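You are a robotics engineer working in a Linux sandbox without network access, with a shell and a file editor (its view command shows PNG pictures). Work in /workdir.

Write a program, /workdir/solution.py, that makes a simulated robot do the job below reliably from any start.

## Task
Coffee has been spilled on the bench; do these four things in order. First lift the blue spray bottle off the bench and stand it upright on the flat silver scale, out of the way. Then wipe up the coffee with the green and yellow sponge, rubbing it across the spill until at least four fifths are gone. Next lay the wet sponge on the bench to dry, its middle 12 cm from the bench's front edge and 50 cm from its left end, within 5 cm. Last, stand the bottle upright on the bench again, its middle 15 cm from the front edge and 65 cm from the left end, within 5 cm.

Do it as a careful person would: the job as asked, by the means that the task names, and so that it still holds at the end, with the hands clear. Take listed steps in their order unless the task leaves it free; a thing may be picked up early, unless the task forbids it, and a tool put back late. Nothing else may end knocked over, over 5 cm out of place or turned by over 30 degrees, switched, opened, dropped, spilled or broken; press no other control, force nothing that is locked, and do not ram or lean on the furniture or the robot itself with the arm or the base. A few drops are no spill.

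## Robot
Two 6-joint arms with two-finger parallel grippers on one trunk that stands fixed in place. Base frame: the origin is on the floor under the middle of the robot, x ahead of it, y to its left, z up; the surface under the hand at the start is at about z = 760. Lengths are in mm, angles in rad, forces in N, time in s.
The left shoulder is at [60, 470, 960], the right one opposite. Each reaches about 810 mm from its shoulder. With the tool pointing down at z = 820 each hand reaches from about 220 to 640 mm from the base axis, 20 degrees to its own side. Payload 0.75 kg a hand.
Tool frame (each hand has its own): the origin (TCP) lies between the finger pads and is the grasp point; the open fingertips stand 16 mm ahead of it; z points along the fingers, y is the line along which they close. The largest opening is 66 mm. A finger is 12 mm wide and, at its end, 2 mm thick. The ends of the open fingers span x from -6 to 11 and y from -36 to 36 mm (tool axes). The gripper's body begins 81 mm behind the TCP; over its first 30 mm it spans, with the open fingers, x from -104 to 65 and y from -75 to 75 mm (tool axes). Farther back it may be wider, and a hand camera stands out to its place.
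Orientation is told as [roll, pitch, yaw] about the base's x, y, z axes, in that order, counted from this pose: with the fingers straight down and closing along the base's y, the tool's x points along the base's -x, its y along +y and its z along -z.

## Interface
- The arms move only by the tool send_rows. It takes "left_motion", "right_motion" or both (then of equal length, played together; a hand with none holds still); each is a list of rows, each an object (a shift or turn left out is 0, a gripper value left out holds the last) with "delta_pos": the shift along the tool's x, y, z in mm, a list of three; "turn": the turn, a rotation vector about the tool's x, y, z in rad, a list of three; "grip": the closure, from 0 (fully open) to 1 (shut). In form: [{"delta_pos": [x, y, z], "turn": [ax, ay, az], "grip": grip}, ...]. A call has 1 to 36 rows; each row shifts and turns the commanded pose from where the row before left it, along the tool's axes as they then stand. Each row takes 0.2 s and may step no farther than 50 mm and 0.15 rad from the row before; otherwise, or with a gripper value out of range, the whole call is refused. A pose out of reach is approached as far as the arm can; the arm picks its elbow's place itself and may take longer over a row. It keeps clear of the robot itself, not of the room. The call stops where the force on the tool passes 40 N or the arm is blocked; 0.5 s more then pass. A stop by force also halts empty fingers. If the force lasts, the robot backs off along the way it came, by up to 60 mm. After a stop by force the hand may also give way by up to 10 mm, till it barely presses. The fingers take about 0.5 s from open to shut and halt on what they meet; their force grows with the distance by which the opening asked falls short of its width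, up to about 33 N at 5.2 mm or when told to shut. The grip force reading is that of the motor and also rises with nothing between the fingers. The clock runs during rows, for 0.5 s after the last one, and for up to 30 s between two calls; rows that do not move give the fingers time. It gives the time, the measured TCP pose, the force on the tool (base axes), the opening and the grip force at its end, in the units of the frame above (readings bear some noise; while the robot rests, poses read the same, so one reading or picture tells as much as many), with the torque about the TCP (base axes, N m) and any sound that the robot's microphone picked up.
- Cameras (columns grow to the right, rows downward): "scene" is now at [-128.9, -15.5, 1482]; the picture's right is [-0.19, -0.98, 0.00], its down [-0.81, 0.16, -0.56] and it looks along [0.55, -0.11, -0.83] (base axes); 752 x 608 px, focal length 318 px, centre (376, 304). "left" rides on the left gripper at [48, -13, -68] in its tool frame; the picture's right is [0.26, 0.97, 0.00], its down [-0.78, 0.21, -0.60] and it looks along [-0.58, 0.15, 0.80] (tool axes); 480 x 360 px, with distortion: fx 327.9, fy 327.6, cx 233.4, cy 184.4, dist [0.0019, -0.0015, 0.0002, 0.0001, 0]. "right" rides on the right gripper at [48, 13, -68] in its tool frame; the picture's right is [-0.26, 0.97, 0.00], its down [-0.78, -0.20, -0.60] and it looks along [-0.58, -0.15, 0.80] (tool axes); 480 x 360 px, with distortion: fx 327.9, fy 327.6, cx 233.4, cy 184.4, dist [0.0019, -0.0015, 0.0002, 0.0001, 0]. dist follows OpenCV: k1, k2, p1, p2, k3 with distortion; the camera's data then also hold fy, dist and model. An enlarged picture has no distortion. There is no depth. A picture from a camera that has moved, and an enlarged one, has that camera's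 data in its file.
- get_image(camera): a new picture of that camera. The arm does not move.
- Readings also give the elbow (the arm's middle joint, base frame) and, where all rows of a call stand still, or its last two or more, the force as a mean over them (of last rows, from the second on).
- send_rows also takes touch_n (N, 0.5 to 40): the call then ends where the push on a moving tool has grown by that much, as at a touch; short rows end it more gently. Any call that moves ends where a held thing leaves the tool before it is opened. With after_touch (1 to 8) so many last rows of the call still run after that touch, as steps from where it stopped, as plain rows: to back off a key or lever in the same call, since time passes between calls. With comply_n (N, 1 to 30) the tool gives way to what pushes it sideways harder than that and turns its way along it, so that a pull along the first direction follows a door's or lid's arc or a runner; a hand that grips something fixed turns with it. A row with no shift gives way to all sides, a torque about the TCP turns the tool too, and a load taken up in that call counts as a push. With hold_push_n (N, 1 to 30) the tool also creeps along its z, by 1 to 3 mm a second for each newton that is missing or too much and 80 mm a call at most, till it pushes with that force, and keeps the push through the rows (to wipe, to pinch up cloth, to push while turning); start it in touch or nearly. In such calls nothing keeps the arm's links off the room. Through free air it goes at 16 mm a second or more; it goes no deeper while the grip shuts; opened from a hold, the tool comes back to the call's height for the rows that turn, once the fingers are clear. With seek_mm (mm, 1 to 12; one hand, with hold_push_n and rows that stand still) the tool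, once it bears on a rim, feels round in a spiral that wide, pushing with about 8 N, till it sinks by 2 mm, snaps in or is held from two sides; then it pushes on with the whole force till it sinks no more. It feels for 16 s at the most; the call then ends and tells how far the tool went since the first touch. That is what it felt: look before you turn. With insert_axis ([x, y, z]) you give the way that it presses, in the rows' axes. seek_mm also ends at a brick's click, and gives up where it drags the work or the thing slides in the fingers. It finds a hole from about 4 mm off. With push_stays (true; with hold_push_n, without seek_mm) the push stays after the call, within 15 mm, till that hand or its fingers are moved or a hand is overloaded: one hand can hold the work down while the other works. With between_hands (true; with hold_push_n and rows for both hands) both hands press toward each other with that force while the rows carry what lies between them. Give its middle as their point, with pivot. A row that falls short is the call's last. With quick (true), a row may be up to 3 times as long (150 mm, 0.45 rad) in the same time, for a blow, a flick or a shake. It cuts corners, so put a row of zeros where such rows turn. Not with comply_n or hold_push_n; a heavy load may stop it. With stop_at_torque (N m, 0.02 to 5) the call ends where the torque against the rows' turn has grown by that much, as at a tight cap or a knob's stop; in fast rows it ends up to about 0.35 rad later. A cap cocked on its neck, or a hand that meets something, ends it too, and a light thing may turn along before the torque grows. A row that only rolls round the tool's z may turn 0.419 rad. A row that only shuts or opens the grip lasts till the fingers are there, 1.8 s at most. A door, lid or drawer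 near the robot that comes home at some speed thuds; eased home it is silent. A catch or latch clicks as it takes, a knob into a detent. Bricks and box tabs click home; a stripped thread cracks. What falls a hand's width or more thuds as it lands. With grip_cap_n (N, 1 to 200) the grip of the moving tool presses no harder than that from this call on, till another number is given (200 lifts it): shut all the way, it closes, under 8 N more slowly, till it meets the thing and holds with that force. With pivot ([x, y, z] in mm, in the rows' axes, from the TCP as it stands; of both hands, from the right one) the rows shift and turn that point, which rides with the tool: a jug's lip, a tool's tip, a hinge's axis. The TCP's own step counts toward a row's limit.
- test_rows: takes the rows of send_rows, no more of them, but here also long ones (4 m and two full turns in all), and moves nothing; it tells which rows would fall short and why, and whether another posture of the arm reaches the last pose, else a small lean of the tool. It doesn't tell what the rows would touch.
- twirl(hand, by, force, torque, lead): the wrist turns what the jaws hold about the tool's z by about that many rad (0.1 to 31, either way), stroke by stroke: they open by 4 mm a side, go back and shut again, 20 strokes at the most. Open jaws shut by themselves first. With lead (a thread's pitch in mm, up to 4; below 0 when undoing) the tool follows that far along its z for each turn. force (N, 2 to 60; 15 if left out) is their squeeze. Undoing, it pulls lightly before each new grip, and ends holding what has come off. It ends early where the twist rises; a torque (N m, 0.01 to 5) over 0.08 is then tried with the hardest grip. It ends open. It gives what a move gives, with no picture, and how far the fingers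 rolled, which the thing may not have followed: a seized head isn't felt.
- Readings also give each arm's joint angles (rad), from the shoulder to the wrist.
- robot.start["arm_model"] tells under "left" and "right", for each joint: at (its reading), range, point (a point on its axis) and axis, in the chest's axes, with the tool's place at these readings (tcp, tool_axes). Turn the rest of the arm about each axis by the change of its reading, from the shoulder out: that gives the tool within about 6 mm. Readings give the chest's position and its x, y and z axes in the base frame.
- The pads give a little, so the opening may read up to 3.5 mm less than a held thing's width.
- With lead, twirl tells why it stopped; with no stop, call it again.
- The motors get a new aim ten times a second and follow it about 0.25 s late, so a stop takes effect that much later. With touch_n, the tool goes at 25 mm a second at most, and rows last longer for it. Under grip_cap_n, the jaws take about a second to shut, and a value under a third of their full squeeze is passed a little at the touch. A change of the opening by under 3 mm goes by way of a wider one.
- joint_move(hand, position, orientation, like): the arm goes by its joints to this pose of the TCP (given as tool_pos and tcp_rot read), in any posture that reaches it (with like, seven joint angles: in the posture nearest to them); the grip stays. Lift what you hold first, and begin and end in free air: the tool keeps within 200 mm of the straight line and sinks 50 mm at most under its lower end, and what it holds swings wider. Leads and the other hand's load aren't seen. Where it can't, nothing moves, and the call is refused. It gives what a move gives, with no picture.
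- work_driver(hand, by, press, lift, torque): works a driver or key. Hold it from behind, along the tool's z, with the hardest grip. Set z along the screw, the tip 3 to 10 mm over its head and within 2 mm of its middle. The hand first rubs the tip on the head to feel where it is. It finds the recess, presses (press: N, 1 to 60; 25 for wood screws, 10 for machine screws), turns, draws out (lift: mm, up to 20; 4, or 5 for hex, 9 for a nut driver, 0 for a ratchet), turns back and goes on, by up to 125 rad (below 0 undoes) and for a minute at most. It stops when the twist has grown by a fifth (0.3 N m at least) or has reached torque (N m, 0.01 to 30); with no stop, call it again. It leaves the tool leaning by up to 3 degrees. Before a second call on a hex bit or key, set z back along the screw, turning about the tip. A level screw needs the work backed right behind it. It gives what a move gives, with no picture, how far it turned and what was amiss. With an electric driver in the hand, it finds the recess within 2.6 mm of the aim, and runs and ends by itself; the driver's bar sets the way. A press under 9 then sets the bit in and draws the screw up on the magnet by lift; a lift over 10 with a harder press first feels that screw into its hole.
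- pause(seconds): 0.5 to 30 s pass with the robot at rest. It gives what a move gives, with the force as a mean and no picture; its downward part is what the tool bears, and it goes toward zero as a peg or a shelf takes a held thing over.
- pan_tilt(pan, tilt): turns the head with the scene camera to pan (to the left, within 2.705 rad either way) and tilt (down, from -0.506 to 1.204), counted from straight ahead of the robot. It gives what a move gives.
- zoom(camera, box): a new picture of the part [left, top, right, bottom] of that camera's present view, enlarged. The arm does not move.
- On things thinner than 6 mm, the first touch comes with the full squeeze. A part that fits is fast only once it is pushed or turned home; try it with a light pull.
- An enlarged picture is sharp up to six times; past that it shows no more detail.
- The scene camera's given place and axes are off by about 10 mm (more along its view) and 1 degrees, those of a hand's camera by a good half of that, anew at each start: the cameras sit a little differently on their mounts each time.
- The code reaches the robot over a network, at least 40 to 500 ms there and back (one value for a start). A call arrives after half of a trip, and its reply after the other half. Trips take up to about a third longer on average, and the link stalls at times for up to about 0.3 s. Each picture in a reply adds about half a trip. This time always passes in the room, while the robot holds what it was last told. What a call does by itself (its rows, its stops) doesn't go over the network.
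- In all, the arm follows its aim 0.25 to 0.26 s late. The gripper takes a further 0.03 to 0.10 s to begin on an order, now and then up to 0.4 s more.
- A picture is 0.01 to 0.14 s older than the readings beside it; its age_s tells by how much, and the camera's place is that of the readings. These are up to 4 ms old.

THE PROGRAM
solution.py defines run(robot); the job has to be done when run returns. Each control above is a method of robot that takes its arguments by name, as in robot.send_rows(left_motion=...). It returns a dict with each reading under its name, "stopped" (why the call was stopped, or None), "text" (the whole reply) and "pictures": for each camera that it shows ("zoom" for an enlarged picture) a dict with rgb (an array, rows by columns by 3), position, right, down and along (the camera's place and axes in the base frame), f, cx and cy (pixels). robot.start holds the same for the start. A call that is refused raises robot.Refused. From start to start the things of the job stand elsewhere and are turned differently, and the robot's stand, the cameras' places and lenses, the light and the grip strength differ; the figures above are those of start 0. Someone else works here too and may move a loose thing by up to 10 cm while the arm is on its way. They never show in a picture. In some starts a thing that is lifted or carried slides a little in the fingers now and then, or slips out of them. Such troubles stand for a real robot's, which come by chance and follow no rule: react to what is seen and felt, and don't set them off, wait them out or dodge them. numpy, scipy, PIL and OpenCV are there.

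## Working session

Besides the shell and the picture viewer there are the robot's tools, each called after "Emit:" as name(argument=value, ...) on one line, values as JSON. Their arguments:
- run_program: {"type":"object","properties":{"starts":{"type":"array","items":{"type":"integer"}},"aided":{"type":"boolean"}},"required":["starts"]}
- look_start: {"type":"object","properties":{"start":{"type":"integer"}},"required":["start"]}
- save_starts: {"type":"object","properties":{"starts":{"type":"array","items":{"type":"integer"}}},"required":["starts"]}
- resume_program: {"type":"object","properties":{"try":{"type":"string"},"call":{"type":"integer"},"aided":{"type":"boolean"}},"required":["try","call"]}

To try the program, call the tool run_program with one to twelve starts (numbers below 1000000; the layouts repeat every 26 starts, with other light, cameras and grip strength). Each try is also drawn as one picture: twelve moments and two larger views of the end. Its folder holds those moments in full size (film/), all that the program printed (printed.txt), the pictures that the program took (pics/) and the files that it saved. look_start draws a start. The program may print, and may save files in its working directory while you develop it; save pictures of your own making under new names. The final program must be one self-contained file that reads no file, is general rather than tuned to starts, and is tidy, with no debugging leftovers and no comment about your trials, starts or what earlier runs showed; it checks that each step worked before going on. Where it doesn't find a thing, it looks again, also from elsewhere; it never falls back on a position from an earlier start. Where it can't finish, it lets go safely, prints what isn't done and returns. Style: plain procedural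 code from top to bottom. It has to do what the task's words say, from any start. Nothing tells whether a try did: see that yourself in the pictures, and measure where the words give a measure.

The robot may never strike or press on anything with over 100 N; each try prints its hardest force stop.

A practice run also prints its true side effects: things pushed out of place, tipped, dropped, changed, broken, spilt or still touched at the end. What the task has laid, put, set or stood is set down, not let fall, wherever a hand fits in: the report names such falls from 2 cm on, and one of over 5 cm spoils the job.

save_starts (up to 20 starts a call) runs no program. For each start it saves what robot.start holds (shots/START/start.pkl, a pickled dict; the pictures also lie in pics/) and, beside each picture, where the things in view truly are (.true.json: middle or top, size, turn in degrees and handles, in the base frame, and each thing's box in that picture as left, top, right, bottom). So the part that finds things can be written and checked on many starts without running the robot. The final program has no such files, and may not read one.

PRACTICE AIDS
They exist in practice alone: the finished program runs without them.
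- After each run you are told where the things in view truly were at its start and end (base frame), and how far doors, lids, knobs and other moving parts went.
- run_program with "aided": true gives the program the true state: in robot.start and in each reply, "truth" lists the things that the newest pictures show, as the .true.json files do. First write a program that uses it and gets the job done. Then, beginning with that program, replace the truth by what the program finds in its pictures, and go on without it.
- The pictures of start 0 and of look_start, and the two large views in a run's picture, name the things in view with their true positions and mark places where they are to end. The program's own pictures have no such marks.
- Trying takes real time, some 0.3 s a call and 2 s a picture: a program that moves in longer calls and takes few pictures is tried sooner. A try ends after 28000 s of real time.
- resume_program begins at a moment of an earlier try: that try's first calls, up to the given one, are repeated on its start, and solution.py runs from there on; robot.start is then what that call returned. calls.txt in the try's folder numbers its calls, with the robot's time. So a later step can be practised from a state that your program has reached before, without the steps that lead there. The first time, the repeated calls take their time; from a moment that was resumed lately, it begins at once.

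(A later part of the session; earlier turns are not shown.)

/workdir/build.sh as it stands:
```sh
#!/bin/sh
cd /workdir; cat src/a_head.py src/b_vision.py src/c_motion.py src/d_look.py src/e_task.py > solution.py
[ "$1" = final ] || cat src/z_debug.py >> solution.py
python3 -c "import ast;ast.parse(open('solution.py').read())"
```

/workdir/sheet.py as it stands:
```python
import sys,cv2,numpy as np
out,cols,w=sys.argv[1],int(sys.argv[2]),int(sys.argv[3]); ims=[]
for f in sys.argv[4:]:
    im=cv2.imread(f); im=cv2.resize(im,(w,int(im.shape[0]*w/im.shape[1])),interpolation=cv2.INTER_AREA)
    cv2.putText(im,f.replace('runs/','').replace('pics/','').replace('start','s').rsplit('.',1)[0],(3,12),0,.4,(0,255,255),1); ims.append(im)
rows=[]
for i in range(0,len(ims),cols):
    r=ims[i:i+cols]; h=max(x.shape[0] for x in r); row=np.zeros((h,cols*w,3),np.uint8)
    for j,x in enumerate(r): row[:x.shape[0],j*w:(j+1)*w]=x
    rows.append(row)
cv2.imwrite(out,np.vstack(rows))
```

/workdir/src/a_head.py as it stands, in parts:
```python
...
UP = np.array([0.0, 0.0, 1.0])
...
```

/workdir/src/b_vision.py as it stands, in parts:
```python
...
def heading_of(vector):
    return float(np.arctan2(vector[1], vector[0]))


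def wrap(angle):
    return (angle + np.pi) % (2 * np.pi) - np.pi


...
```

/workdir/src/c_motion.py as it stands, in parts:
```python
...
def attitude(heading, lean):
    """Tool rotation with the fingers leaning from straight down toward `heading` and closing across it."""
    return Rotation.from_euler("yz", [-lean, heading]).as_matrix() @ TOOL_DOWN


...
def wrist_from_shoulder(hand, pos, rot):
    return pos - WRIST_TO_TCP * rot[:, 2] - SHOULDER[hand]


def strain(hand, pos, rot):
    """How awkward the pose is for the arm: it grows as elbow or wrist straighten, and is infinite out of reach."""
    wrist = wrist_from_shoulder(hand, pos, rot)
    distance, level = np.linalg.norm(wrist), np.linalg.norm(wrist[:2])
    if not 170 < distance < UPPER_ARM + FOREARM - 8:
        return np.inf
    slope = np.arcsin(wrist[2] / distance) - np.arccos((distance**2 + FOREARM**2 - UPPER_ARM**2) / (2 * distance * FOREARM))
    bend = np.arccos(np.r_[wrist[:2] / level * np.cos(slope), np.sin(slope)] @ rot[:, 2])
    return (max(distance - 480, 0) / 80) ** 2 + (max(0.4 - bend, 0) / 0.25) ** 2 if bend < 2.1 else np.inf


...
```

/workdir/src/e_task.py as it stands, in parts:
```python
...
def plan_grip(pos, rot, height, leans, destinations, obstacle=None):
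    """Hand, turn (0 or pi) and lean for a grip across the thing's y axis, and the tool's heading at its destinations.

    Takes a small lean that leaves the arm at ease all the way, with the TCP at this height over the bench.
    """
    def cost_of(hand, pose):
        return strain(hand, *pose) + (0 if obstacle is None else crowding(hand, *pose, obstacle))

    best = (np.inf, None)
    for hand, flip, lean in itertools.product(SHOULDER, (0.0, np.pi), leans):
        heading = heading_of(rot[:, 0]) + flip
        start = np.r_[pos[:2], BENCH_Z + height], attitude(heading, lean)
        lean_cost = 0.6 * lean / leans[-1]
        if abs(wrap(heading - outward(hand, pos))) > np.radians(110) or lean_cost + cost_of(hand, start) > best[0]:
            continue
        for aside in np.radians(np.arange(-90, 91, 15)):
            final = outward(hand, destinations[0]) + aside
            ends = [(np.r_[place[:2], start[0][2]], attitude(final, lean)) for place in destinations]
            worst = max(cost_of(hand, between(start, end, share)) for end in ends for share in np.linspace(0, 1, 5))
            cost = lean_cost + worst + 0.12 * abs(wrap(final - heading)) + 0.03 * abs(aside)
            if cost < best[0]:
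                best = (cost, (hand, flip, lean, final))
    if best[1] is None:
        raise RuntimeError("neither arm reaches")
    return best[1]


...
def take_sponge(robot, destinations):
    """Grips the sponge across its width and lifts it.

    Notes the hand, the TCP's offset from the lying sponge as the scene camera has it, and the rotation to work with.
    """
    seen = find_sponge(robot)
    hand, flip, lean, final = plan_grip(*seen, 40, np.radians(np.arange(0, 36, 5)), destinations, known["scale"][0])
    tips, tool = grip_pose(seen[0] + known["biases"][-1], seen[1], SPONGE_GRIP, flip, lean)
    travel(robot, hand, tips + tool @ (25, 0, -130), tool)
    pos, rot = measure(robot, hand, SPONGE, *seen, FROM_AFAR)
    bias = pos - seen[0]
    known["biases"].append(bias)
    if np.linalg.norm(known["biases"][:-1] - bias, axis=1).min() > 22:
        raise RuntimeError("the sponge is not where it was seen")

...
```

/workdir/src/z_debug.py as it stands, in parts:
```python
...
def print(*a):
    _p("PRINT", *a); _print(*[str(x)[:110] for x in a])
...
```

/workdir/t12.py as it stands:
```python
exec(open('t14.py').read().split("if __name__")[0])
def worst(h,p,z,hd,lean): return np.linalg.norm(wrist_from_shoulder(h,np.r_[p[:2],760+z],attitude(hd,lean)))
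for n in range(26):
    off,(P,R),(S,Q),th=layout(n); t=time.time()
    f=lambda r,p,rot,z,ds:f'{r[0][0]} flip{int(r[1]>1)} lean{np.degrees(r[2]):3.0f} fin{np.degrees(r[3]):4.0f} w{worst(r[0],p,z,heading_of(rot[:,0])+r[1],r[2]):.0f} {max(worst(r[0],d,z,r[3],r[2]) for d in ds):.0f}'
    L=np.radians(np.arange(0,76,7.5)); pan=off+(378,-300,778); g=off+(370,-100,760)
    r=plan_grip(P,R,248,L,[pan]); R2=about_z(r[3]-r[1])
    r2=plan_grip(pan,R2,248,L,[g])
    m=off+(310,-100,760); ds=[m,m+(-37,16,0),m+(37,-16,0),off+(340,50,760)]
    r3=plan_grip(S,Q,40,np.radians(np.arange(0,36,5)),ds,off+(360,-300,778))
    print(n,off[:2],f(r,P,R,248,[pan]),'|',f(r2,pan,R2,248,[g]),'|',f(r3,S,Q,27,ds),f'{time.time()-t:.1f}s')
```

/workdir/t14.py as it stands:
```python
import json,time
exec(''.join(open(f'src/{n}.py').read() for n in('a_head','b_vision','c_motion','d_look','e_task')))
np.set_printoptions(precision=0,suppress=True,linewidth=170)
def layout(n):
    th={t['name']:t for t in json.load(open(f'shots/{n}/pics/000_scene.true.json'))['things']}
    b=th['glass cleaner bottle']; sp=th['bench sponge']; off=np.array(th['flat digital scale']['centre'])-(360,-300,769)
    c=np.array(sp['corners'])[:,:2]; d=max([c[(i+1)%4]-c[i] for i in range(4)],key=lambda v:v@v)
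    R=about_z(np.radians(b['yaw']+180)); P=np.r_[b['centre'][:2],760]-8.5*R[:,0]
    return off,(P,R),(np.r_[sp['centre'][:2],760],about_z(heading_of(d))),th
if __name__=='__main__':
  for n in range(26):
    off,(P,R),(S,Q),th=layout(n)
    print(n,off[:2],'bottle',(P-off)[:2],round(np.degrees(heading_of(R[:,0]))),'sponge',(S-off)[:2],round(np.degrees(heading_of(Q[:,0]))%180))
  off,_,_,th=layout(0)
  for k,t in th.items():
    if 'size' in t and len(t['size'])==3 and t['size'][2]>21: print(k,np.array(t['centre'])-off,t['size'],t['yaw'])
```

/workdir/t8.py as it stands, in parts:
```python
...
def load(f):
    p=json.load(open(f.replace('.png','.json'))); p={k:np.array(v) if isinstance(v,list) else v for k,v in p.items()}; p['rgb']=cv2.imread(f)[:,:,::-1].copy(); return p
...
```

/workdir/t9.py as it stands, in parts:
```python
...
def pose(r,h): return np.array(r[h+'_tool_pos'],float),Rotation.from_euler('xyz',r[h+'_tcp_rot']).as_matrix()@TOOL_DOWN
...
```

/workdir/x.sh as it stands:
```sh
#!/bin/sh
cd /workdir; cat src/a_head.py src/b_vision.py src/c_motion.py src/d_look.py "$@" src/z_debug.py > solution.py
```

```bash
cd /workdir; python3 - <<'E'
p='src/c_motion.py'; s=open(p).read()
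s=s.replace("    return (max(distance - 480, 0) / 80) ** 2 + (max(0.4 - bend, 0) / 0.25) ** 2 if bend < 2.1 else np.inf\n",
"""    excess = np.maximum([(distance - 480) / 80, (distance - 530) / 30, (0.4 - bend) / 0.25], 0)
    return excess @ excess if bend < 2.1 else np.inf
""")
open(p,'w').write(s)
p='src/e_task.py'; s=open(p).read()
s=s.replace("0.12 * abs(wrap(final - heading))","0.07 * abs(wrap(final - heading))").replace("np.arange(0, 36, 5)","np.arange(0, 41, 5)")
open(p,'w').write(s)
E
sed -i 's/np.arange(0,36,5)/np.arange(0,41,5)/' t12.py; python3 t12.py | awk '$1==0||$1==1||$1==5||$1==7||$1==10||$1==12||$1==13||$1==17||$1==23||$1==2'; python3 - <<'E'
exec(open('t14.py').read().split("if __name__")[0])
off,(P,R),_,_=layout(5)
for l in (60,75,85):
  w=wrist_from_shoulder('right',P+248*UP,attitude(heading_of(R[:,0]),np.radians(l))); print(l,np.linalg.norm(w),strain('right',P+248*UP,attitude(heading_of(R[:,0]),np.radians(l))))
import pickle
m=pickle.load(open('shots/5/start.pkl','rb'))['arm_model']['right']; print(np.round(m['range'],2).tolist())
E
```

```text
0 [0. 0.] r flip1 lean 38 fin  73 w480 354 | r flip1 lean 15 fin  65 w406 496 | l flip1 lean 40 fin -36 w263 542 0.6s
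1 [0. 0.] r flip0 lean 68 fin 118 w508 424 | r flip0 lean 15 fin  65 w437 496 | l flip0 lean 40 fin -81 w475 532 1.1s
2 [  0. 200.] l flip1 lean 75 fin -76 w380 479 | l flip1 lean 75 fin -80 w479 345 | l flip1 lean  0 fin -11 w377 482 0.3s
5 [  0. 100.] l flip1 lean 75 fin -50 w421 566 | r flip0 lean 38 fin  57 w481 487 | l flip0 lean 20 fin -62 w381 496 0.8s
7 [0. 0.] r flip1 lean 30 fin  13 w488 345 | r flip1 lean 15 fin  35 w393 496 | r flip1 lean 40 fin  26 w534 492 1.1s
10 [ 50. 150.] l flip1 lean 75 fin -44 w505 546 | r flip1 lean 53 fin  40 w528 510 | l flip1 lean 15 fin -39 w492 501 0.6s
12 [0. 0.] r flip1 lean 30 fin  88 w487 391 | r flip1 lean 15 fin  65 w415 496 | l flip1 lean 40 fin -36 w493 542 0.9s
13 [  0. 150.] l flip1 lean 75 fin -78 w415 522 | r flip0 lean 53 fin  74 w424 485 | l flip0 lean 10 fin -74 w407 490 0.6s
17 [0. 0.] r flip0 lean 30 fin  88 w486 391 | r flip0 lean 15 fin  65 w415 496 | l flip0 lean 40 fin -36 w362 542 0.6s
23 [  0. 100.] l flip1 lean 75 fin -50 w432 566 | r flip0 lean 38 fin  57 w481 487 | l flip1 lean 20 fin -62 w323 496 0.5s
60 579.947408250142 4.332794263216862
75 569.6973626979856 3.00810608690959
85 564.8821003860115 2.477733299361367
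[[-3.05, 3.05], [-1.82, 1.22], [0.0, 0.0], [0.03, 3.11], [-3.05, 3.05], [-1.83, 2.2], [-3.05, 3.05]]
```

```bash
cd /workdir; ./build.sh; python3 -c "
import pickle,numpy as np
m=pickle.load(open('shots/5/start.pkl','rb'))['arm_model']['right']; print(np.round(m['axis'],2).tolist())"; python3 -m pyflakes solution.py 2>/dev/null | head
```

```text
[[0.0, 0.0, 1.0], [-0.8, 0.6, 0.0], [0.0, 0.0, 0.0], [-0.8, 0.6, 0.0], [0.6, 0.79, 0.07], [-0.8, 0.6, 0.0], [-0.01, -0.01, -1.0]]
```

Emit:
run_program(starts=[0,5,7,18], aided=true)

```text
start 0: the program ran to its end; ended at 69 s after 46 calls; force stops 0; side effects: sponge was laid on the spill, not wiped over it; picture: runs/014_start0/film.png
truly, at the start (base frame, mm): glass cleaner bottle middle [436.0, -102.0, 872.0], turned 76.0 degrees; flat digital scale pan top [378.0, -300.0, 778.0], turned -90.0 degrees; bench sponge middle [333.0, 193.0, 776.0]; bench front top [410.0, -450.0, 760.0], turned -90.0 degrees; glass cleaner bottle trigger middle [428.0, -132.0, 940.0], turned to -0.0 degrees (shut 0.0, open 20.0); flat digital scale middle [360.0, -300.0, 769.0], turned -90.0 degrees; flat digital scale tare button middle [274.0, -355.0, 779.0], slid to -0.0 (shut 0.0, open 2.0); black hex nut middle [520.0, -183.0, 767.0], turned -70.0 degrees; undersize washer middle [519.0, -222.0, 765.0], turned -90.0 degrees; thin hex bolt middle [516.0, -142.0, 768.0], turned -12.0 degrees; blue goods tray middle [540.0, -180.0, 771.0], turned -90.0 degrees; large washer middle [560.0, -220.0, 765.0], turned -90.0 degrees; long hex bolt middle [560.0, -140.0, 769.0], turned 10.0 degrees; clear lot key middle [625.0, -81.0, 804.0], slid to -0.0 (shut 0.0, open 4.0); pen middle [525.0, 0.0, 765.0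], turned -94.0 degrees; grey console cable middle [635.0, -235.0, 765.0]
truly, at the end (base frame, mm): glass cleaner bottle middle [363.0, -298.0, 890.0], turned 69.0 degrees; bench sponge middle [333.0, 193.0, 776.0]; bench front top [410.0, -450.0, 760.0], turned -90.0 degrees; glass cleaner bottle trigger middle [352.0, -327.0, 958.0], turned to -0.0 degrees (shut 0.0, open 20.0); blue dust cloth middle [350.0, 389.0, 764.0], its own corners [[234.0, 493.0, 764.0], [245.0, 276.0, 763.0], [463.0, 287.0, 767.0], [453.0, 502.0, 765.0]], 100% lying open; flat digital scale tare button middle [274.0, -355.0, 779.0], slid to -0.0 (shut 0.0, open 2.0); flat digital scale middle [360.0, -300.0, 769.0], turned -90.0 degrees; old yellow lot card middle [528.0, 420.0, 760.0], its own corners [[493.0, 485.0, 760.0], [487.0, 358.0, 760.0], [563.0, 354.0, 760.0], [569.0, 481.0, 760.0]], 100% lying open; red reject tray middle [594.0, -512.0, 774.0], turned -90.0 degrees; green pass tray middle [594.0, -435.0, 774.0], turned -90.0 degrees; white lot card middle [620.0, 380.0, 760.0], turned -86.0 degrees; ink pad middle [528.0, 210.0, 767.0], turned -90.0 degrees
truly, parts that move: glass cleaner bottle trigger turns from 0 (shut) to 20 (open) degrees: -0 at the start, -0 to -0 on the way, -0 at the end; flat digital scale tare button slides from 0 (shut) to 2 (open) mm: -0 at the start, -0 to -0 on the way, -0 at the end; clear lot key slides from 0 (shut) to 4 (open) mm: -0 at the start, -0 to -0 on the way, -0 at the end; add to lot key slides from 0 (shut) to 4 (open) mm: -0 at the start, -0 to -0 on the way, -0 at the end; measure key slides from 0 (shut) to 4 (open) mm: -0 at the start, -0 to -0 on the way, -0 at the end; top lamp switch turns from -22 (shut) to 22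 (open) degrees: 22 at the start, 22 to 22 on the way, 22 at the end; field knob turns from -35 (shut) to 35 (open) degrees: -35 at the start, -35 to -35 on the way, -35 at the end
Starting afresh, as neither arm reaches
Starting afresh, as neither arm reaches
Starting afresh, as neither arm reaches
Starting afresh, as neither arm reaches
Starting afresh, as neither arm reaches
Starting afresh, as neither arm reaches
Not done: stand the bottle on the scale; wipe up the coffee; lay the sponge in its place; stand the bottle in

start 5: the program ran to its end; ended at 216 s after 128 calls; force stops 0; side effects: none; picture: runs/014_start5/film.png
truly, at the start (base frame, mm): glass cleaner bottle middle [420.0, -1.0, 872.0], turned -56.0 degrees; flat digital scale pan top [378.0, -200.0, 778.0], turned -90.0 degrees; bench sponge middle [384.0, 271.0, 776.0]; bench front top [410.0, -350.0, 760.0], turned -90.0 degrees; glass cleaner bottle trigger middle [403.0, 24.0, 940.0], turned to -0.0 degrees (shut 0.0, open 20.0); flat digital scale middle [360.0, -200.0, 769.0], turned -90.0 degrees; flat digital scale tare button middle [274.0, -255.0, 779.0], slid to -0.0 (shut 0.0, open 2.0); ink pad middle [528.0, 310.0, 767.0], turned -90.0 degrees; black hex nut middle [520.0, -83.0, 767.0], turned -70.0 degrees; pen middle [525.0, 100.0, 765.0], turned -94.0 degrees; undersize washer middle [519.0, -122.0, 765.0], turned -90.0 degrees; thin hex bolt middle [516.0, -42.0, 768.0], turned -12.0 degrees; blue goods tray middle [540.0, -80.0, 771.0], turned -90.0 degrees; count key middle [625.0, 181.0, 804.0], slid to -0.0 (shut 0.0, open 4.0); large washer middle [560.0, -120.0, 765.0], turned -90.0 degrees; long hex bolt middle [560.0, -40.0, 769.0],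 turned 10.0 degrees
truly, at the end (base frame, mm): glass cleaner bottle middle [368.0, 20.0, 872.0], turned -107.0 degrees; flat digital scale pan top [378.0, -200.0, 778.0], turned -90.0 degrees; bench sponge middle [343.0, 159.0, 776.0]; bench front top [410.0, -350.0, 760.0], turned -90.0 degrees; blue dust cloth middle [350.0, 489.0, 764.0], its own corners [[234.0, 593.0, 764.0], [245.0, 376.0, 763.0], [463.0, 387.0, 767.0], [453.0, 602.0, 765.0]], 100% lying open; flat digital scale tare button middle [274.0, -255.0, 779.0], slid to -0.0 (shut 0.0, open 2.0); old yellow lot card middle [528.0, 520.0, 760.0], its own corners [[493.0, 585.0, 760.0], [487.0, 458.0, 760.0], [563.0, 454.0, 760.0], [569.0, 581.0, 760.0]], 100% lying open; ink pad middle [528.0, 310.0, 767.0], turned -90.0 degrees; red reject tray middle [594.0, -412.0, 774.0], turned -90.0 degrees; glass cleaner bottle trigger middle [377.0, 49.0, 940.0], turned to -0.0 degrees (shut 0.0, open 20.0); flat digital scale middle [360.0, -200.0, 769.0], turned -90.0 degrees; white lot card middle [620.0, 480.0, 760.0], turned -86.0 degrees; ink pad lid middle [602.0, 310.0, 765.0], turned to 182.0 degrees (shut 0.0, open 182.0); green pass tray middle [594.0, -335.0, 774.0], turned -90.0 degrees
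truly, parts that move: glass cleaner bottle trigger turns from 0 (shut) to 20 (open) degrees: -0 at the start, -0 to -0 on the way, -0 at the end; flat digital scale tare button slides from 0 (shut) to 2 (open) mm: -0 at the start, -0 to -0 on the way, -0 at the end; count key slides from 0 (shut) to 4 (open) mm: -0 at the start, -0 to -0 on the way, -0 at the end; clear lot key slides from 0 (shut) to 4 (open) mm: -0 at the start, -0 to -0 on the way, -0 at the end; ink pad lid turns from 0 (shut) to 182 (open) degrees: 182 at the start, 182 to 182 on the way, 182 at the end; add to lot key slides from 0 (shut) to 4 (open) mm: -0 at the start, -0 to -0 on the way, -0 at the end; field knob turns from -35 (shut) to 35 (open) degrees: -35 at the start, -35 to -35 on the way, -35 at the end; measure key slides from 0 (shut) to 4 (open) mm: -0 at the start, -0 to -0 on the way, -0 at the end
All four steps are done.

start 7: the program ran to its end; ended at 196 s after 102 calls; force stops 0; side effects: none; picture: runs/014_start7/film.png
truly, at the start (base frame, mm): glass cleaner bottle middle [429.0, -122.0, 872.0], turned 9.0 degrees; flat digital scale pan top [378.0, -300.0, 778.0], turned -90.0 degrees; bench sponge middle [369.0, 91.0, 776.0]; bench front top [410.0, -450.0, 760.0], turned -90.0 degrees; glass cleaner bottle trigger middle [398.0, -127.0, 940.0], turned to -0.0 degrees (shut 0.0, open 20.0); flat digital scale middle [360.0, -300.0, 769.0], turned -90.0 degrees; undersize washer middle [519.0, -222.0, 765.0], turned -90.0 degrees; black hex nut middle [520.0, -183.0, 767.0], turned -70.0 degrees; flat digital scale tare button middle [274.0, -355.0, 779.0], slid to -0.0 (shut 0.0, open 2.0); blue goods tray middle [540.0, -180.0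, 771.0], turned -90.0 degrees; pen middle [525.0, 0.0, 765.0], turned -94.0 degrees; large washer middle [560.0, -220.0, 765.0], turned -90.0 degrees; ink pad middle [528.0, 210.0, 767.0], turned -90.0 degrees; long hex bolt middle [560.0, -140.0, 769.0], turned 10.0 degrees; count key middle [625.0, 81.0, 804.0], slid to -0.0 (shut 0.0, open 4.0); measure key middle [625.0, 27.0, 804.0], slid to -0.0 (shut 0.0, open 4.0)
truly, at the end (base frame, mm): glass cleaner bottle middle [363.0, -114.0, 872.0], turned 35.0 degrees; flat digital scale pan top [378.0, -300.0, 778.0], turned -90.0 degrees; bench sponge middle [343.0, 35.0, 776.0]; bench front top [410.0, -450.0, 760.0], turned -90.0 degrees; blue dust cloth middle [350.0, 389.0, 764.0], its own corners [[234.0, 493.0, 764.0], [245.0, 276.0, 763.0], [463.0, 287.0, 767.0], [453.0, 502.0, 765.0]], 100% lying open; flat digital scale tare button middle [274.0, -355.0, 779.0], slid to -0.0 (shut 0.0, open 2.0); flat digital scale middle [360.0, -300.0, 769.0], turned -90.0 degrees; old yellow lot card middle [528.0, 420.0, 760.0], its own corners [[493.0, 485.0, 760.0], [487.0, 359.0, 760.0], [563.0, 355.0, 760.0], [569.0, 481.0, 760.0]], 100% lying open; glass cleaner bottle trigger middle [338.0, -132.0, 940.0], turned to -0.0 degrees (shut 0.0, open 20.0); red reject tray middle [594.0, -512.0, 774.0], turned -90.0 degrees; green pass tray middle [594.0, -435.0, 774.0], turned -90.0 degrees; white lot card middle [620.0, 380.0, 760.0], turned -86.0 degrees; ink pad middle [528.0, 210.0, 767.0], turned -90.0 degrees
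truly, parts that move: glass cleaner bottle trigger turns from 0 (shut) to 20 (open) degrees: -0 at the start, -0 to -0 on the way, -0 at the end; flat digital scale tare button slides from 0 (shut) to 2 (open) mm: -0 at the start, -0 to -0 on the way, -0 at the end; count key slides from 0 (shut) to 4 (open) mm: -0 at the start, -0 to -0 on the way, -0 at the end; measure key slides from 0 (shut) to 4 (open) mm: -0 at the start, -0 to -0 on the way, -0 at the end; clear lot key slides from 0 (shut) to 4 (open) mm: -0 at the start, -0 to -0 on the way, -0 at the end; add to lot key slides from 0 (shut) to 4 (open) mm: -0 at the start, -0 to -0 on the way, -0 at the end; field knob turns from -35 (shut) to 35 (open) degrees: -35 at the start, -35 to -35 on the way, -35 at the end; ink pad lid turns from 0 (shut) to 182 (open) degrees: 182 at the start, 182 to 182 on the way, 182 at the end
Starting afresh, as neither arm reaches
All four steps are done.

start 18: the program ran to its end; ended at 327 s after 185 calls; force stops 7, the hardest at 40 N; side effects: sponge was laid on the spill, not wiped over it; picture: runs/014_start18/film.png
truly, at the start (base frame, mm): glass cleaner bottle middle [494.0, 76.0, 872.0], turned -96.0 degrees; flat digital scale pan top [428.0, -150.0, 778.0], turned -90.0 degrees; bench sponge middle [505.0, 197.0, 776.0]; bench front top [460.0, -300.0, 760.0], turned -90.0 degrees; glass cleaner bottle trigger middle [497.0, 107.0, 940.0], turned to -0.0 degrees (shut 0.0, open 20.0); flat digital scale middle [410.0, -150.0, 769.0], turned -90.0 degrees; flat digital scale tare button middle [324.0, -205.0, 779.0], slid to -0.0 (shut 0.0, open 2.0); black hex nut middle [570.0, -33.0, 767.0], turned -70.0 degrees;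 undersize washer middle [569.0, -72.0, 765.0], turned -90.0 degrees; thin hex bolt middle [566.0, 8.0, 768.0], turned -12.0 degrees; blue goods tray middle [590.0, -30.0, 771.0], turned -90.0 degrees; pen middle [575.0, 150.0, 765.0], turned -94.0 degrees; large washer middle [610.0, -70.0, 765.0], turned -90.0 degrees; ink pad middle [578.0, 360.0, 767.0], turned -90.0 degrees; long hex bolt middle [610.0, 10.0, 769.0], turned 10.0 degrees; count key middle [675.0, 231.0, 804.0], slid to -0.0 (shut 0.0, open 4.0)
truly, at the end (base frame, mm): glass cleaner bottle middle [473.0, 51.0, 872.0], turned -103.0 degrees; flat digital scale pan top [428.0, -150.0, 778.0], turned -90.0 degrees; bench sponge middle [505.0, 197.0, 776.0]; bench front top [460.0, -300.0, 760.0], turned -90.0 degrees; blue dust cloth middle [400.0, 539.0, 764.0], its own corners [[284.0, 643.0, 764.0], [295.0, 426.0, 763.0], [513.0, 437.0, 767.0], [503.0, 652.0, 765.0]], 100% lying open; flat digital scale tare button middle [324.0, -205.0, 779.0], slid to -0.0 (shut 0.0, open 2.0); ink pad middle [578.0, 360.0, 767.0], turned -90.0 degrees; glass cleaner bottle trigger middle [480.0, 81.0, 940.0], turned to -0.0 degrees (shut 0.0, open 20.0); old yellow lot card middle [578.0, 570.0, 760.0], its own corners [[544.0, 635.0, 760.0], [537.0, 508.0, 760.0], [613.0, 504.0, 760.0], [619.0, 631.0, 760.0]], 100% lying open
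truly, parts that move: glass cleaner bottle trigger turns from 0 (shut) to 20 (open) degrees: -0 at the start, -0 to -0 on the way, -0 at the end; flat digital scale tare button slides from 0 (shut) to 2 (open) mm: -0 at the start, -0 to -0 on the way, -0 at the end; count key slides from 0 (shut) to 4 (open) mm: -0 at the start, -0 to -0 on the way, -0 at the end; clear lot key slides from 0 (shut) to 4 (open) mm: -0 at the start, -0 to -0 on the way, -0 at the end; measure key slides from 0 (shut) to 4 (open) mm: -0 at the start, -0 to -0 on the way, -0 at the end; add to lot key slides from 0 (shut) to 4 (open) mm: -0 at the start, -0 to -0 on the way, -0 at the end; main switch turns from -22 (shut) to 22 (open) degrees: 22 at the start, 22 to 22 on the way, 22 at the end; back light switch turns from -22 (shut) to 22 (open) degrees: 22 at the start, 22 to 22 on the way, 22 at the end
Starting afresh, as the bottle slid in the fingers
While letting go: the left arm was stopped: stopped in row 1 (left hand): the held thing left the tool; the co
Starting afresh, as the bottle slid in the fingers
Starting afresh, as the bottle slid in the fingers
Starting afresh, as the bottle slid in the fingers
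Starting afresh, as the right arm was stopped: stopped in row 6 (right hand): the arm was blocked; the command
Starting afresh, as the right arm was stopped: stopped in row 4 (right hand): the force on the tool passed its
Starting afresh, as the right arm was stopped: stopped in row 6 (right hand): the arm was blocked; the command
Not done: stand the bottle on the scale; wipe up the coffee; lay the sponge in its place; stand the bottle in
```

```bash
cd /workdir; cat > lg.sh <<'E'
#!/bin/sh
sed 's/RuntimeError//; s/ \+/ /g; s/\[ /[/g; s/\. / /g; s/\.\]/]/g; s/ \]/]/g; s/stopped in row/row/; s/the force on the tool passed its limit/FORCE/; s/ z \[0 0\]//; s/-0\b\([^.]\)/0\1/g; s/; the commanded pose.*//; s/(the readings are.*//' /workdir/runs/$1/log.txt | grep -v "find_bench" | cut -c1-175
E
./lg.sh 014_start0 | grep -v "move" | head -16; echo; ./lg.sh 014_start18 | grep -v "move . at" | head -60
```

```text
[13.0 c5] find_scale -> ([358.4 -304.7 778], <yaw -0.5 z [0 0]>) 
[13.0 c7] find_bottle -> ([437.5 -103.2 760], <yaw -103.5>) fit0 q [88 88] err [-0.5 -9.4 0.5]
[13.0 c7] plan_grip -> (right, 3.14, 0.52, 1.27) 
[21.9 c9] measure -> ([443.4 -100.1 758.5], <yaw -106.3 z [1.1 0.8]>) d [5.9 3.1 -1.5] in tool [-130.9 -3.5 102.9] fit1 q [88 70] err [5 -6.2 -0.9]
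[24.8 c11] measure -> ([439.8 -96.6 758.3], <yaw -106.1 z [2 0.9]>) d [-3.5 3.4 -0.2] in tool [-37.2 5.3 70.5] fit2 q [95 36] err [1.5 -2.8 -1]
[29.8 c13] set_grip -> 23.80 [441 -92.9 965.2] 32.9
[29.8 c14] sight_bottle -> ([440.8 -103.7 758.3], <yaw -101.2 z [0 0]>) d [1 -7 0] fit3 q [65 90] err [1.2 -9 -2.2] tilt 1
[33.7 c17] sight_bottle -> ([442.5 -104.4 801.4], <yaw -101.3 z [-0.3 0]>) d [1.2 -1 -0.5] fit4 q [68 89] err [2.2 -9.8 -3.1] tilt 1
[38.1 c19] sight_bottle -> ([376.3 -304.8 804.3], <yaw -109.1 z [-1.3 -0.7]>) d [3.2 0.1 -3] fit5 q [72 81] err [0 -11.3 -4.4] tilt 1
[44.4 c24] lower_till_borne 
[45.6 c25] set_grip -> 65.50 [370.1 -298 974.8] 0.0
[53.5 c29] find_scale -> ([590.2 387.7 778], <yaw 3.5>) 
[53.5 c31] find_bottle -> ([377.7 -310.3 760], <yaw -109.0>) fit6 q [91 77] err [12 -20.3 -17.5]
[53.5 c31] plan_grip RAISED ('neither arm reaches') 
[53.5 c31] PRINT Starting afresh, as neither arm reaches
[53.5 c31] let_go 

[16.0 c8] find_scale -> ([408.2 -144.9 778], <yaw 0.9>) 
[16.0 c10] find_bottle -> ([485.8 72.2 760], <yaw 82.9>) fit0 q [87 77] err [-7.1 4.6 0.5]
[16.0 c10] plan_grip -> (left, 3.14, 1.31, -1.30) 
[23.8 c12] measure -> ([495.3 59.7 758.5], <yaw 83.9 z [-0.4 -1.1]>) d [9.4 -12.5 -1.5] in tool [-137.8 3.6 106.1] fit1 q [84 76] err [2.2 -7.8 -0.9]
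[29.8 c15] measure -> ([489.5 64.4 759.3], <yaw 83.8 z [0.1 -1]>) d [-5.8 4.6 0.8] in tool [-32.8 -8.2 79.6] fit2 q [89 77] err [-3.6 -3.2 0]
[38.0 c20] set_grip -> 23.80 [488.1 65.7 964.4] 33.1
[38.0 c21] sight_bottle -> ([485.4 71.4 759.3], <yaw 53.8>) d [-4.1 7 0] fit3 q [41 77] err [-1.6 1.2 -1.2] tilt 1
[40.3 c23] sight_bottle -> ([483.7 76.8 754.2], <yaw 56.6 z [-0.1 -0.7]>) d [-0.6 4.2 -44.2] fit4 q [51 78] err [4.3 3.5 -6.2] tilt 1
[40.3 c23] PRINT Starting afresh, as the bottle slid in the fingers
[41.5 c24] send RAISED ('the left arm was stopped: row 1 (left hand): the held thing left the tool
[41.5 c24] move RAISED ('the left arm was stopped: row 1 (left hand): the held thing left the tool
[41.5 c24] PRINT While letting go: the left arm was stopped: row 1 (left hand): the held thing left the tool
[42.8 c25] set_grip -> 65.90 [487.2 66.7 1004.4] 0.1
[52.2 c28] let_go 
[52.2 c29] find_scale -> ([408.2 -144.9 778], <yaw 0.9>) 
[52.2 c31] find_bottle -> ([476.9 74.4 760], <yaw 82.7>) fit5 q [87 77] err [-7 3.8 0.5]
[52.2 c31] plan_grip -> (right, 0.00, 1.31, 1.51) 
[64.3 c34] measure -> ([486.3 75.1 759], <yaw 81.2 z [1.4 -1.1]>) d [9.4 0.7 -1] in tool [-135.8 -6.9 94.3] fit6 q [82 78] err [2.6 4.5 -0.4]
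[70.6 c37] measure -> ([498.5 68.9 764.4], <yaw 81.2 z [0.6 -3.9]>) d [12.2 -6.2 5.4] in tool [-40.6 -11.9 75.2] fit7 q [81 69] err [14.8 -1.7 5.4]
[76.6 c40] set_grip -> 23.80 [499 70.9 968.5] 33.4
[76.6 c41] sight_bottle -> ([473.5 74.2 764.4], <yaw 76.9 z [0 0]>) d [-20.9 -1.7 0] fit8 q [52 76] err [-13.6 3.5 3.9] tilt 1
[80.7 c43] send RAISED ('the right arm was stopped: row 6 (right hand): FORCE at 40 N 
[85.7 c46] send RAISED ('the right arm was stopped: row 4 (right hand): FORCE at 40 N 
[87.1 c48] sight_bottle -> ([481.5 71.7 761.1], <yaw 74.9 z [-2.2 0.8]>) d [8.2 -3.1 -4.2] fit9 q [58 80] err [-7.7 5.5 0.5] tilt 3
[87.1 c48] PRINT Starting afresh, as the bottle slid in the fingers
[90.4 c51] lower_till_borne 
[91.6 c52] set_grip -> 65.50 [500.7 71 968.5] 0.1
[101.5 c55] let_go 
[101.5 c56] find_scale -> ([408.2 -144.9 778], <yaw 0.9>) 
[101.5 c58] find_bottle -> ([475.5 71.2 760], <yaw 81.9>) fit10 q [87 77] err [-7.3 4.6 0.5]
[101.5 c58] plan_grip -> (right, 0.00, 1.31, 1.25) 
[113.4 c61] measure -> ([484.1 70.5 759.4], <yaw 79.9 z [1.3 -1.3]>) d [8.6 -0.7 -0.6] in tool [-135.8 -4.5 90] fit11 q [82 78] err [1.6 3.8 0]
[120.0 c64] measure -> ([497.1 64.1 764.4], <yaw 79.8 z [0.6 -3.9]>) d [13 -6.4 5] in tool [-45.8 -14.2 74.6] fit12 q [78 63] err [14.6 -2.6 5.5]
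[128.6 c69] set_grip -> 23.80 [497.7 65.2 968.9] 32.9
[128.6 c70] sight_bottle -> ([471.1 70.8 764.4], <yaw 74.8 z [0 0]>) d [-1 1.4 0] fit13 q [55 77] err [-13.7 4 3.9] tilt 1
[132.4 c72] send RAISED ('the right arm was stopped: row 6 (right hand): FORCE at 40 N 
[137.5 c75] send RAISED ('the right arm was stopped: row 4 (right hand): FORCE at 40 N 
[138.8 c77] sight_bottle -> ([481.1 71 763.3], <yaw 73.1 z [-2.6 -0.2]>) d [9.7 0.4 -3.4] fit14 q [60 79] err [-8.5 4.8 0.8] tilt 2
[138.8 c77] PRINT Starting afresh, as the bottle slid in the fingers
[142.1 c80] lower_till_borne 
[143.2 c81] set_grip -> 65.90 [499.6 64.7 969.8] 0.1
[153.0 c84] let_go 
[153.0 c85] find_scale -> ([408.2 -144.9 778], <yaw 0.9>) 
[153.0 c87] find_bottle -> ([475.1 69.9 760], <yaw 80.1>) fit15 q [87 77] err [-6.5 4.3 0.5]
[153.0 c87] plan_grip -> (right, 0.00, 1.31, 1.25) 
[165.3 c90] measure -> ([484.1 70.1 759.3], <yaw 78.1 z [1.3 -1]>) d [9 0.2 -0.7] in tool [-133.9 -3.7 90.8] fit16 q [81 78] err [2.9 4.4 -0.1]
[171.4 c93] measure -> ([496.3 62.2 764.9], <yaw 78.0 z [0.7 -3.5]>) d [12.2 -7.9 5.6] in tool [-46.1 -12.8 73.3] fit17 q [79 64] err [15.1 -3.5 5.9]
[179.6 c98] set_grip -> 23.80 [495.9 63.6 970.2] 33.0
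[179.6 c99] sight_bottle -> ([468.1 69.6 764.9], <yaw 72.0 z [0 0]>) d [-2.3 0.8 0] fit18 q [57 76] err [-15.3 3.7 4.4] tilt 1
[183.1 c101] send RAISED ('the right arm was stopped: row 5 (right hand): FORCE at 40 N 
[188.4 c104] send RAISED ('the right arm was stopped: row 5 (right hand): FORCE at 40 N 
[189.8 c106] sight_bottle -> ([480.3 67.3 769.2], <yaw 70.8 z [-2.6 0.5]>) d [9.6 -1.7 -2.6] fit19 q [63 80] err [-9 5.3 2.6] tilt 2
[189.8 c106] PRINT Starting afresh, as the bottle slid in the fingers
[195.2 c111] lower_till_borne 
[196.4 c112] set_grip -> 65.90 [497.3 64.3 968] 0.1
[206.0 c115] let_go 
[206.0 c116] find_scale -> ([408.2 -144.9 778], <yaw 0.9>) 
[206.0 c118] find_bottle -> ([472.9 67.7 760], <yaw 79.0>) fit20 q [87 77] err [-6.5 4.1 0.5]
[206.0 c118] plan_grip -> (right, 0.00, 1.31, 1.25) 
[218.2 c121] measure -> ([481.6 67.7 759.1], <yaw 76.8 z [1.3 -1.1]>) d [8.7 0 -0.9] in tool [-134.4 -2.7 91.5] fit21 q [81 80] err [2.5 4 -0.3]
```

```bash
cd /workdir; ./lg.sh 014_start18 | awk '/ c(1[5-9]|2[0-4]|3[7-9]|4[0-8])\]/' | grep "move\|RAISED" | cut -c1-130; cd runs/014_start18;  python3 ../../sheet.py /tmp/s.png 4 380 fit_0{2,3,4,7,8,9}.jpg ../014_start0/fit_0{2,5}.jpg
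```

```text
[36.7 c19] move l at [488.1 65.1 963.6] err [-1.5 -0.3 -1.7] rot 0.5 w 502 F [3 -4 -8] op 65.9
[40.3 c22] move l at [487 67 1003.5] err [-1.1 1.3 -3.6] rot 0.4 w 507 F [-2 1 -8] op 25.9
[41.5 c24] send RAISED ('the left arm was stopped: row 1 (left hand): the held thing left the tool
[41.5 c24] move RAISED ('the left arm was stopped: row 1 (left hand): the held thing left the tool
[75.2 c39] move r at [499.6 70.1 967.8] err [1 0.2 -2.6] rot 0.4 w 539 F [-9 -9 -3] op 65.9
[80.7 c43] send RAISED ('the right arm was stopped: row 6 (right hand): FORCE at 40 N 
[85.7 c46] send RAISED ('the right arm was stopped: row 4 (right hand): FORCE at 40 N 
[87.1 c47] move r at [498.8 71.5 969.4] err [-0.2 0.6 -36.7] rot 4.2 w 544 F [-14 -12 -6] op 23.8
```

View /tmp/s.png

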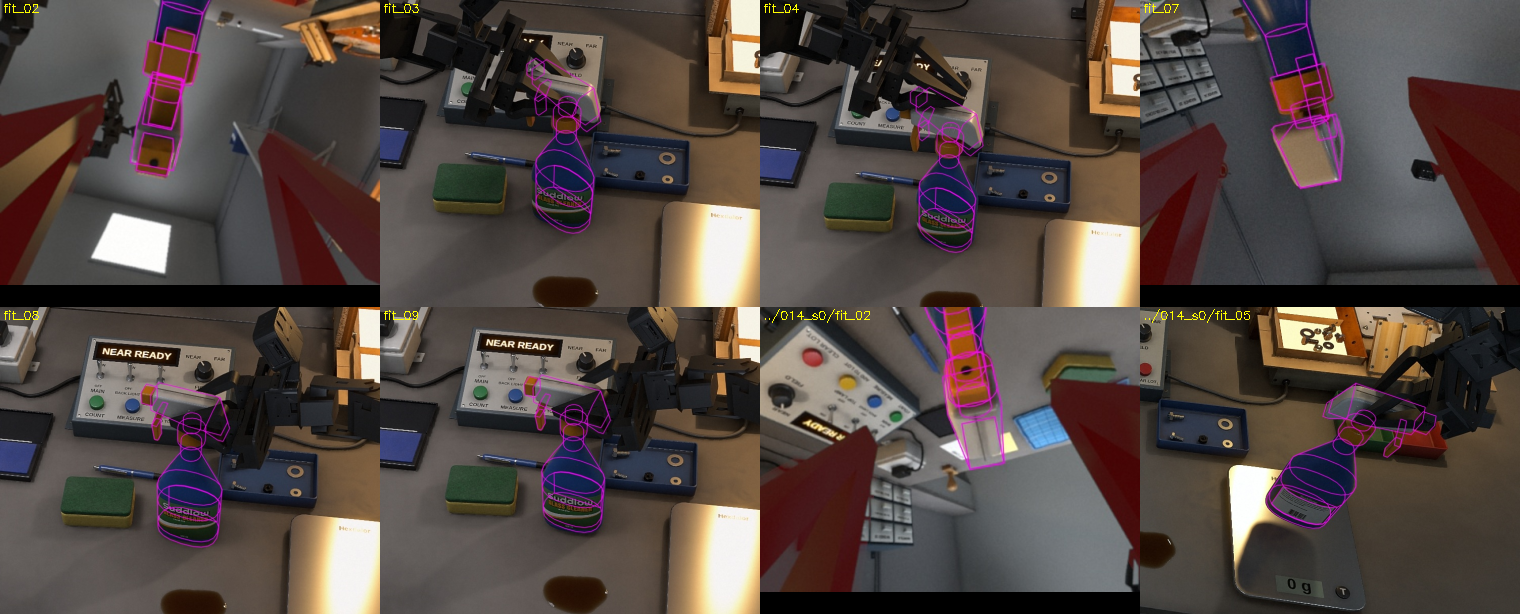

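```bash
cd /workdir; ./lg.sh 014_start18 | awk '/ c(12[1-9]|13[0-3])\]/' | cut -c1-150; ./lg.sh 014_start7 | grep -v "move . at" | sed -n '10,40p' | cut -c1-165
```

```text
[218.2 c121] measure -> ([481.6 67.7 759.1], <yaw 76.8 z [1.3 -1.1]>) d [8.7 0 -0.9] in tool [-134.4 -2.7 91.5] fit21 q [81 80] err [2.5 4 -0.3]
[222.6 c122] move r at [461.5 -18.7 1012.1] err [0.6 0.2 -9] rot 1.0 w 457 F [-14 -9 2] op 65.9
[224.1 c123] move r at [462.2 -16.6 946.5] err [1.3 2.3 -5.4] rot 0.8 w 449 F [3 3 6] op 65.9
[224.1 c124] measure -> ([494.5 60.9 764.1], <yaw 76.6 z [0.5 -3.7]>) d [12.9 -6.8 4.9] in tool [-44.4 -13 73.9] fit22 q [79 65] err [15.5 -2.8 5.1]
[230.4 c128] move r at [494.1 61.9 964.9] err [-0.6 0 -5.2] rot 0.7 w 521 F [-2 0 -8] op 65.9
[231.8 c129] set_grip -> 23.80 [493.8 62.3 966.4] 33.2
[231.8 c130] sight_bottle -> ([467.5 67.5 764.1], <yaw 72.4 z [0 0]>) d [1.3 -0.8 0] fit23 q [52 76] err [-12.9 4.6 3.6] tilt 1
[235.8 c132] send RAISED ('the right arm was stopped: row 6 (right hand): the arm was blocked
[235.8 c132] move RAISED ('the right arm was stopped: row 6 (right hand): the arm was blocked
[235.8 c132] PRINT Starting afresh, as the right arm was stopped: row 6 (right hand): the arm was blocked
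[236.8 c133] move r at [493.1 61.6 969.1] err [-0.7 -0.7 -4.2] rot 0.5 w 525 F [7 7 -1] op 23.8
[51.1 c27] lower_till_borne 
[53.4 c28] set_grip -> 66.00 [382 -301.8 984.1] 0.1
[58.3 c31] find_scale -> ([583.8 389 778], <yaw 4.0>) 
[58.3 c33] find_bottle -> ([387.9 -299.9 760], <yaw -160.5>) fit6 q [90 73] err [8.9 -0.7 -17.5]
[58.3 c33] plan_grip RAISED ('neither arm reaches') 
[58.3 c33] PRINT Starting afresh, as neither arm reaches
[58.3 c33] let_go 
[58.3 c34] find_scale -> ([355 -292.5 778], <yaw 0.0>) 
[58.3 c36] find_bottle -> ([372.2 -290.2 778], <yaw -162.5>) fit7 q [85 70] err [-6.9 9.2 0.5]
[58.3 c38] find_spill -> <3319 mean [307.3 -98.7 760]> 
[58.3 c39] coffee_left -> <3310 mean [307.3 -98.6 760]> 
[58.3 c41] find_sponge -> ([365.2 90.4 760], <yaw 30.7>) fit8 q [96 56] err [-3.8 -0.6 0]
[58.3 c41] plan_grip -> (left, 3.14, 0.70, -1.42) 
[84.5 c45] measure -> ([367.2 85.2 761.8], <yaw 31.7 z [1.4 1.1]>) d [2.1 -5.2 1.8] in tool [-51.2 -3.8 118.7] fit9 q [98 78] err [-1.8 -5.8 1.8]
[88.4 c47] measure -> ([370.8 88.2 763.3], <yaw 31.9 z [1.6 1.1]>) d [3.6 3 1.5] in tool [3.8 2 32.5] fit10 q [99 0] err [1.8 -2.8 3.3]
[104.7 c56] measure -> ([368.7 94.8 763.4], <yaw 31.9 z [0.6 0.6]>) d [2.1 -0.2 0.2] in tool [-10.3 0.7 -0.2] fit11 q [70 88] err [2.7 -2.2 3.4]
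[108.8 c57] set_grip -> 52.70 [373.7 99.1 786.5] 4.5
[135.3 c69] coffee_left -> <0 mean 0> 
[141.1 c72] set_grip -> 66.00 [347.5 40.8 786.7] 0.1
[151.6 c77] find_sponge -> ([339.4 35.5 760], <yaw 100.6>) fit12 q [96 64] err [-3.6 0.5 0]
[151.6 c79] find_bottle -> ([372.1 -290.2 778], <yaw -162.6>) fit13 q [84 70] err [-7 9.3 0.5]
[151.6 c79] plan_grip -> (right, 3.14, 0.26, 0.60) 
[158.3 c81] measure -> ([391.6 -298.4 776.8], <yaw -162.1 z [-0.3 0.3]>) d [19.5 -8.2 -1.2] in tool [-141.6 -12.5 107] fit14 q [89 66] err [12.5 1 -0.7]
[162.4 c83] measure -> ([383.1 -300 776], <yaw -162.9 z [-1.4 1.6]>) d [-8.5 -1.6 -0.8] in tool [-29.5 0 61.2] fit15 q [83 50] err [4 -0.5 -1.6]
[168.2 c85] set_grip -> 23.80 [384 -299.2 981.6] 27.8
[168.2 c86] sight_bottle -> ([376.4 -293.7 774.3], <yaw -162.9 z [0 0]>) d [-4.6 1.1 0] fit16 q [82 70] err [-3.8 6.8 -4.2]
[172.0 c89] sight_bottle -> ([379.2 -294.7 799.7], <yaw -162.4 z [-0.6 0.5]>) d [3.1 -1.8 -1.9] fit17 q [84 77] err [-2.1 4.7 -5.8]
[176.3 c91] sight_bottle -> ([374 -114.8 804.6], <yaw -143.2 z [-1.8 1.2]>) d [6.2 -7.8 -0.8] fit18 q [76 83] err [-2.2 3.5 -4.1] tilt 1
[184.4 c96] lower_till_borne 
[186.6 c97] set_grip -> 65.80 [372.2 -102.6 964.3] 0.0
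[194.5 c102] find_bottle -> ([364 -105.8 760], <yaw -147.2>) fit19 q [81 81] err [-6.1 3.6 0.5]
```

```bash
cd /workdir; ./lg.sh 014_start5 | awk '/plan_grip/{n++} n==2' | cut -c1-150 | head -42
```

```text
[84.6 c53] plan_grip -> (left, 3.14, 0.35, -1.07) 
[93.7 c54] move l at [415.8 340.9 1048.8] err [3.4 -1.3 -1.2] rot 0.4 w 480 F [-15 3 -8] op 66.1
[96.1 c55] move l at [416.3 340.1 883.1] err [3.9 -2.1 -1.5] rot 0.5 w 409 F [3 -1 6] op 66.1
[96.1 c56] measure -> ([379.9 273.8 759.8], <yaw 63.4 z [0.2 -0.1]>) d [-11.4 0.6 -0.2] in tool [-39.5 -3.4 111.7] fit8 q [99 46] err [-4.1 2.8 -0.2]
[99.1 c57] move l at [386.3 292.3 834.3] err [-2.5 0.8 -5.9] rot 0.9 w 384 F [4 0 6] op 66.1
[99.1 c58] measure -> ([381.3 273.7 760.2], <yaw 63.1 z [0.2 -0.2]>) d [1.4 -0.1 0.3] in tool [-3.1 4.6 46] fit9 q [99 0] err [-2.7 2.7 0.2]
[105.2 c62] move l at [393.5 272.2 827.6] err [-0.1 0.7 -0.6] rot 0.1 w 445 F [16 -7 -6] op 66.1
[108.2 c64] move l at [394.1 271.9 808] err [0.5 0.4 -0.2] rot 0.1 w 443 F [-9 5 3] op 66.1
[110.7 c66] move l at [384.5 275.9 808] err [-0.1 -0.2 -0.3] rot 0.2 w 432 F [14 -8 -7] op 66.1
[114.0 c67] move l at [375.9 279.6 800.4] err [-0.9 -0.5 1.5] rot 0.3 w 372 F [14 -6 -6] op 66.1
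[116.8 c69] move l at [374.5 280.2 786.8] err [-1.4 -0.3 -0.1] rot 0.4 w 370 F [-9 4 5] op 66.1
[116.8 c70] measure -> ([372.6 276.3 760.3], <yaw 63.8 z [0.2 -0.2]>) d [-1.5 -1 0.1] in tool [-5.9 0 -3.7] fit10 q [99 37] err [-2.4 1.3 0.3]
[119.9 c71] set_grip -> 51.40 [375.7 280.8 786.4] 4.5
[121.2 c72] move l at [373.4 281 806.9] err [-2.3 0.2 -3.5] rot 1.0 w 373 F [-2 1 -9] op 51.4
[125.3 c73] move l at [347.1 17.6 810.4] err [3.5 3.5 0] rot 0.9 w 470 F [-10 15 2] op 48.6
[127.4 c74] move l at [343 13.4 784.6] err [-0.6 -0.7 1.2] rot 0.2 w 470 F [0 0 7] op 49.0
[129.7 c75] move l at [279.1 13.4 783.5] err [4.5 -0.7 0.1] rot 0.7 w 437 F [10 -15 -4] op 49.0
[131.9 c76] move l at [336.9 -1 783.5] err [-6.7 -2.1 0.1] rot 0.8 w 478 F [-12 15 5] op 48.6
[134.0 c77] move l at [280.4 -10 783] err [5.8 1.9 -0.4] rot 0.7 w 460 F [10 -16 -2] op 49.0
[136.1 c78] move l at [338 -14.8 783.5] err [-5.6 -2.9 0.1] rot 0.4 w 491 F [-9 11 6] op 48.6
[138.4 c79] move l at [279.5 2.5 783] err [4.9 1.4 -0.4] rot 0.4 w 448 F [10 -15 -4] op 49.0
[139.8 c80] move l at [303.8 -0.4 784.1] err [-5.3 -1.5 0.7] rot 0.2 w 462 F [-9 14 4] op 48.6
[141.5 c81] move l at [309.4 3.2 801.7] err [0.3 2.1 -8.7] rot 0.9 w 465 F [-2 2 -10] op 48.6
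[144.6 c82] move l at [338.1 184.1 814.4] err [0.4 -2.9 4] rot 1.0 w 335 F [10 -11 -7] op 48.6
[144.6 c83] coffee_left -> <0 mean 0> 
[145.9 c84] move l at [338.7 168.4 815.8] err [1 1.4 5.4] rot 0.8 w 345 F [-10 9 3] op 48.6
[148.2 c85] move l at [339.4 164.9 785.7] err [1.7 -2.1 0.3] rot 0.3 w 348 F [-10 8 6] op 48.6
[150.3 c86] set_grip -> 65.80 [339.4 164.2 785.8] 0.1
[151.9 c87] move l at [332.1 178.7 845.1] err [0.7 -1.6 -1.3] rot 0.4 w 342 F [9 -10 -7] op 65.8
[154.8 c88] move l at [331.4 180.8 1048.4] err [-0.7 2.1 -1.6] rot 0.2 w 432 F [0 -1 -9] op 65.8
[158.6 c89] move l at [308.1 451.3 1072.2] err [-1.9 1.3 2.2] rot 1.3 w 398 F [-10 0 -10] op 65.8
[158.6 c91] find_sponge -> ([350.6 159 760], <yaw 122.9>) fit11 q [100 60] err [7.6 0 0]
[173.2 c105] find_bottle -> ([380.5 -201.1 778], <yaw 113.1>) fit12 q [91 71] err [6.1 -5.3 0.5]
```

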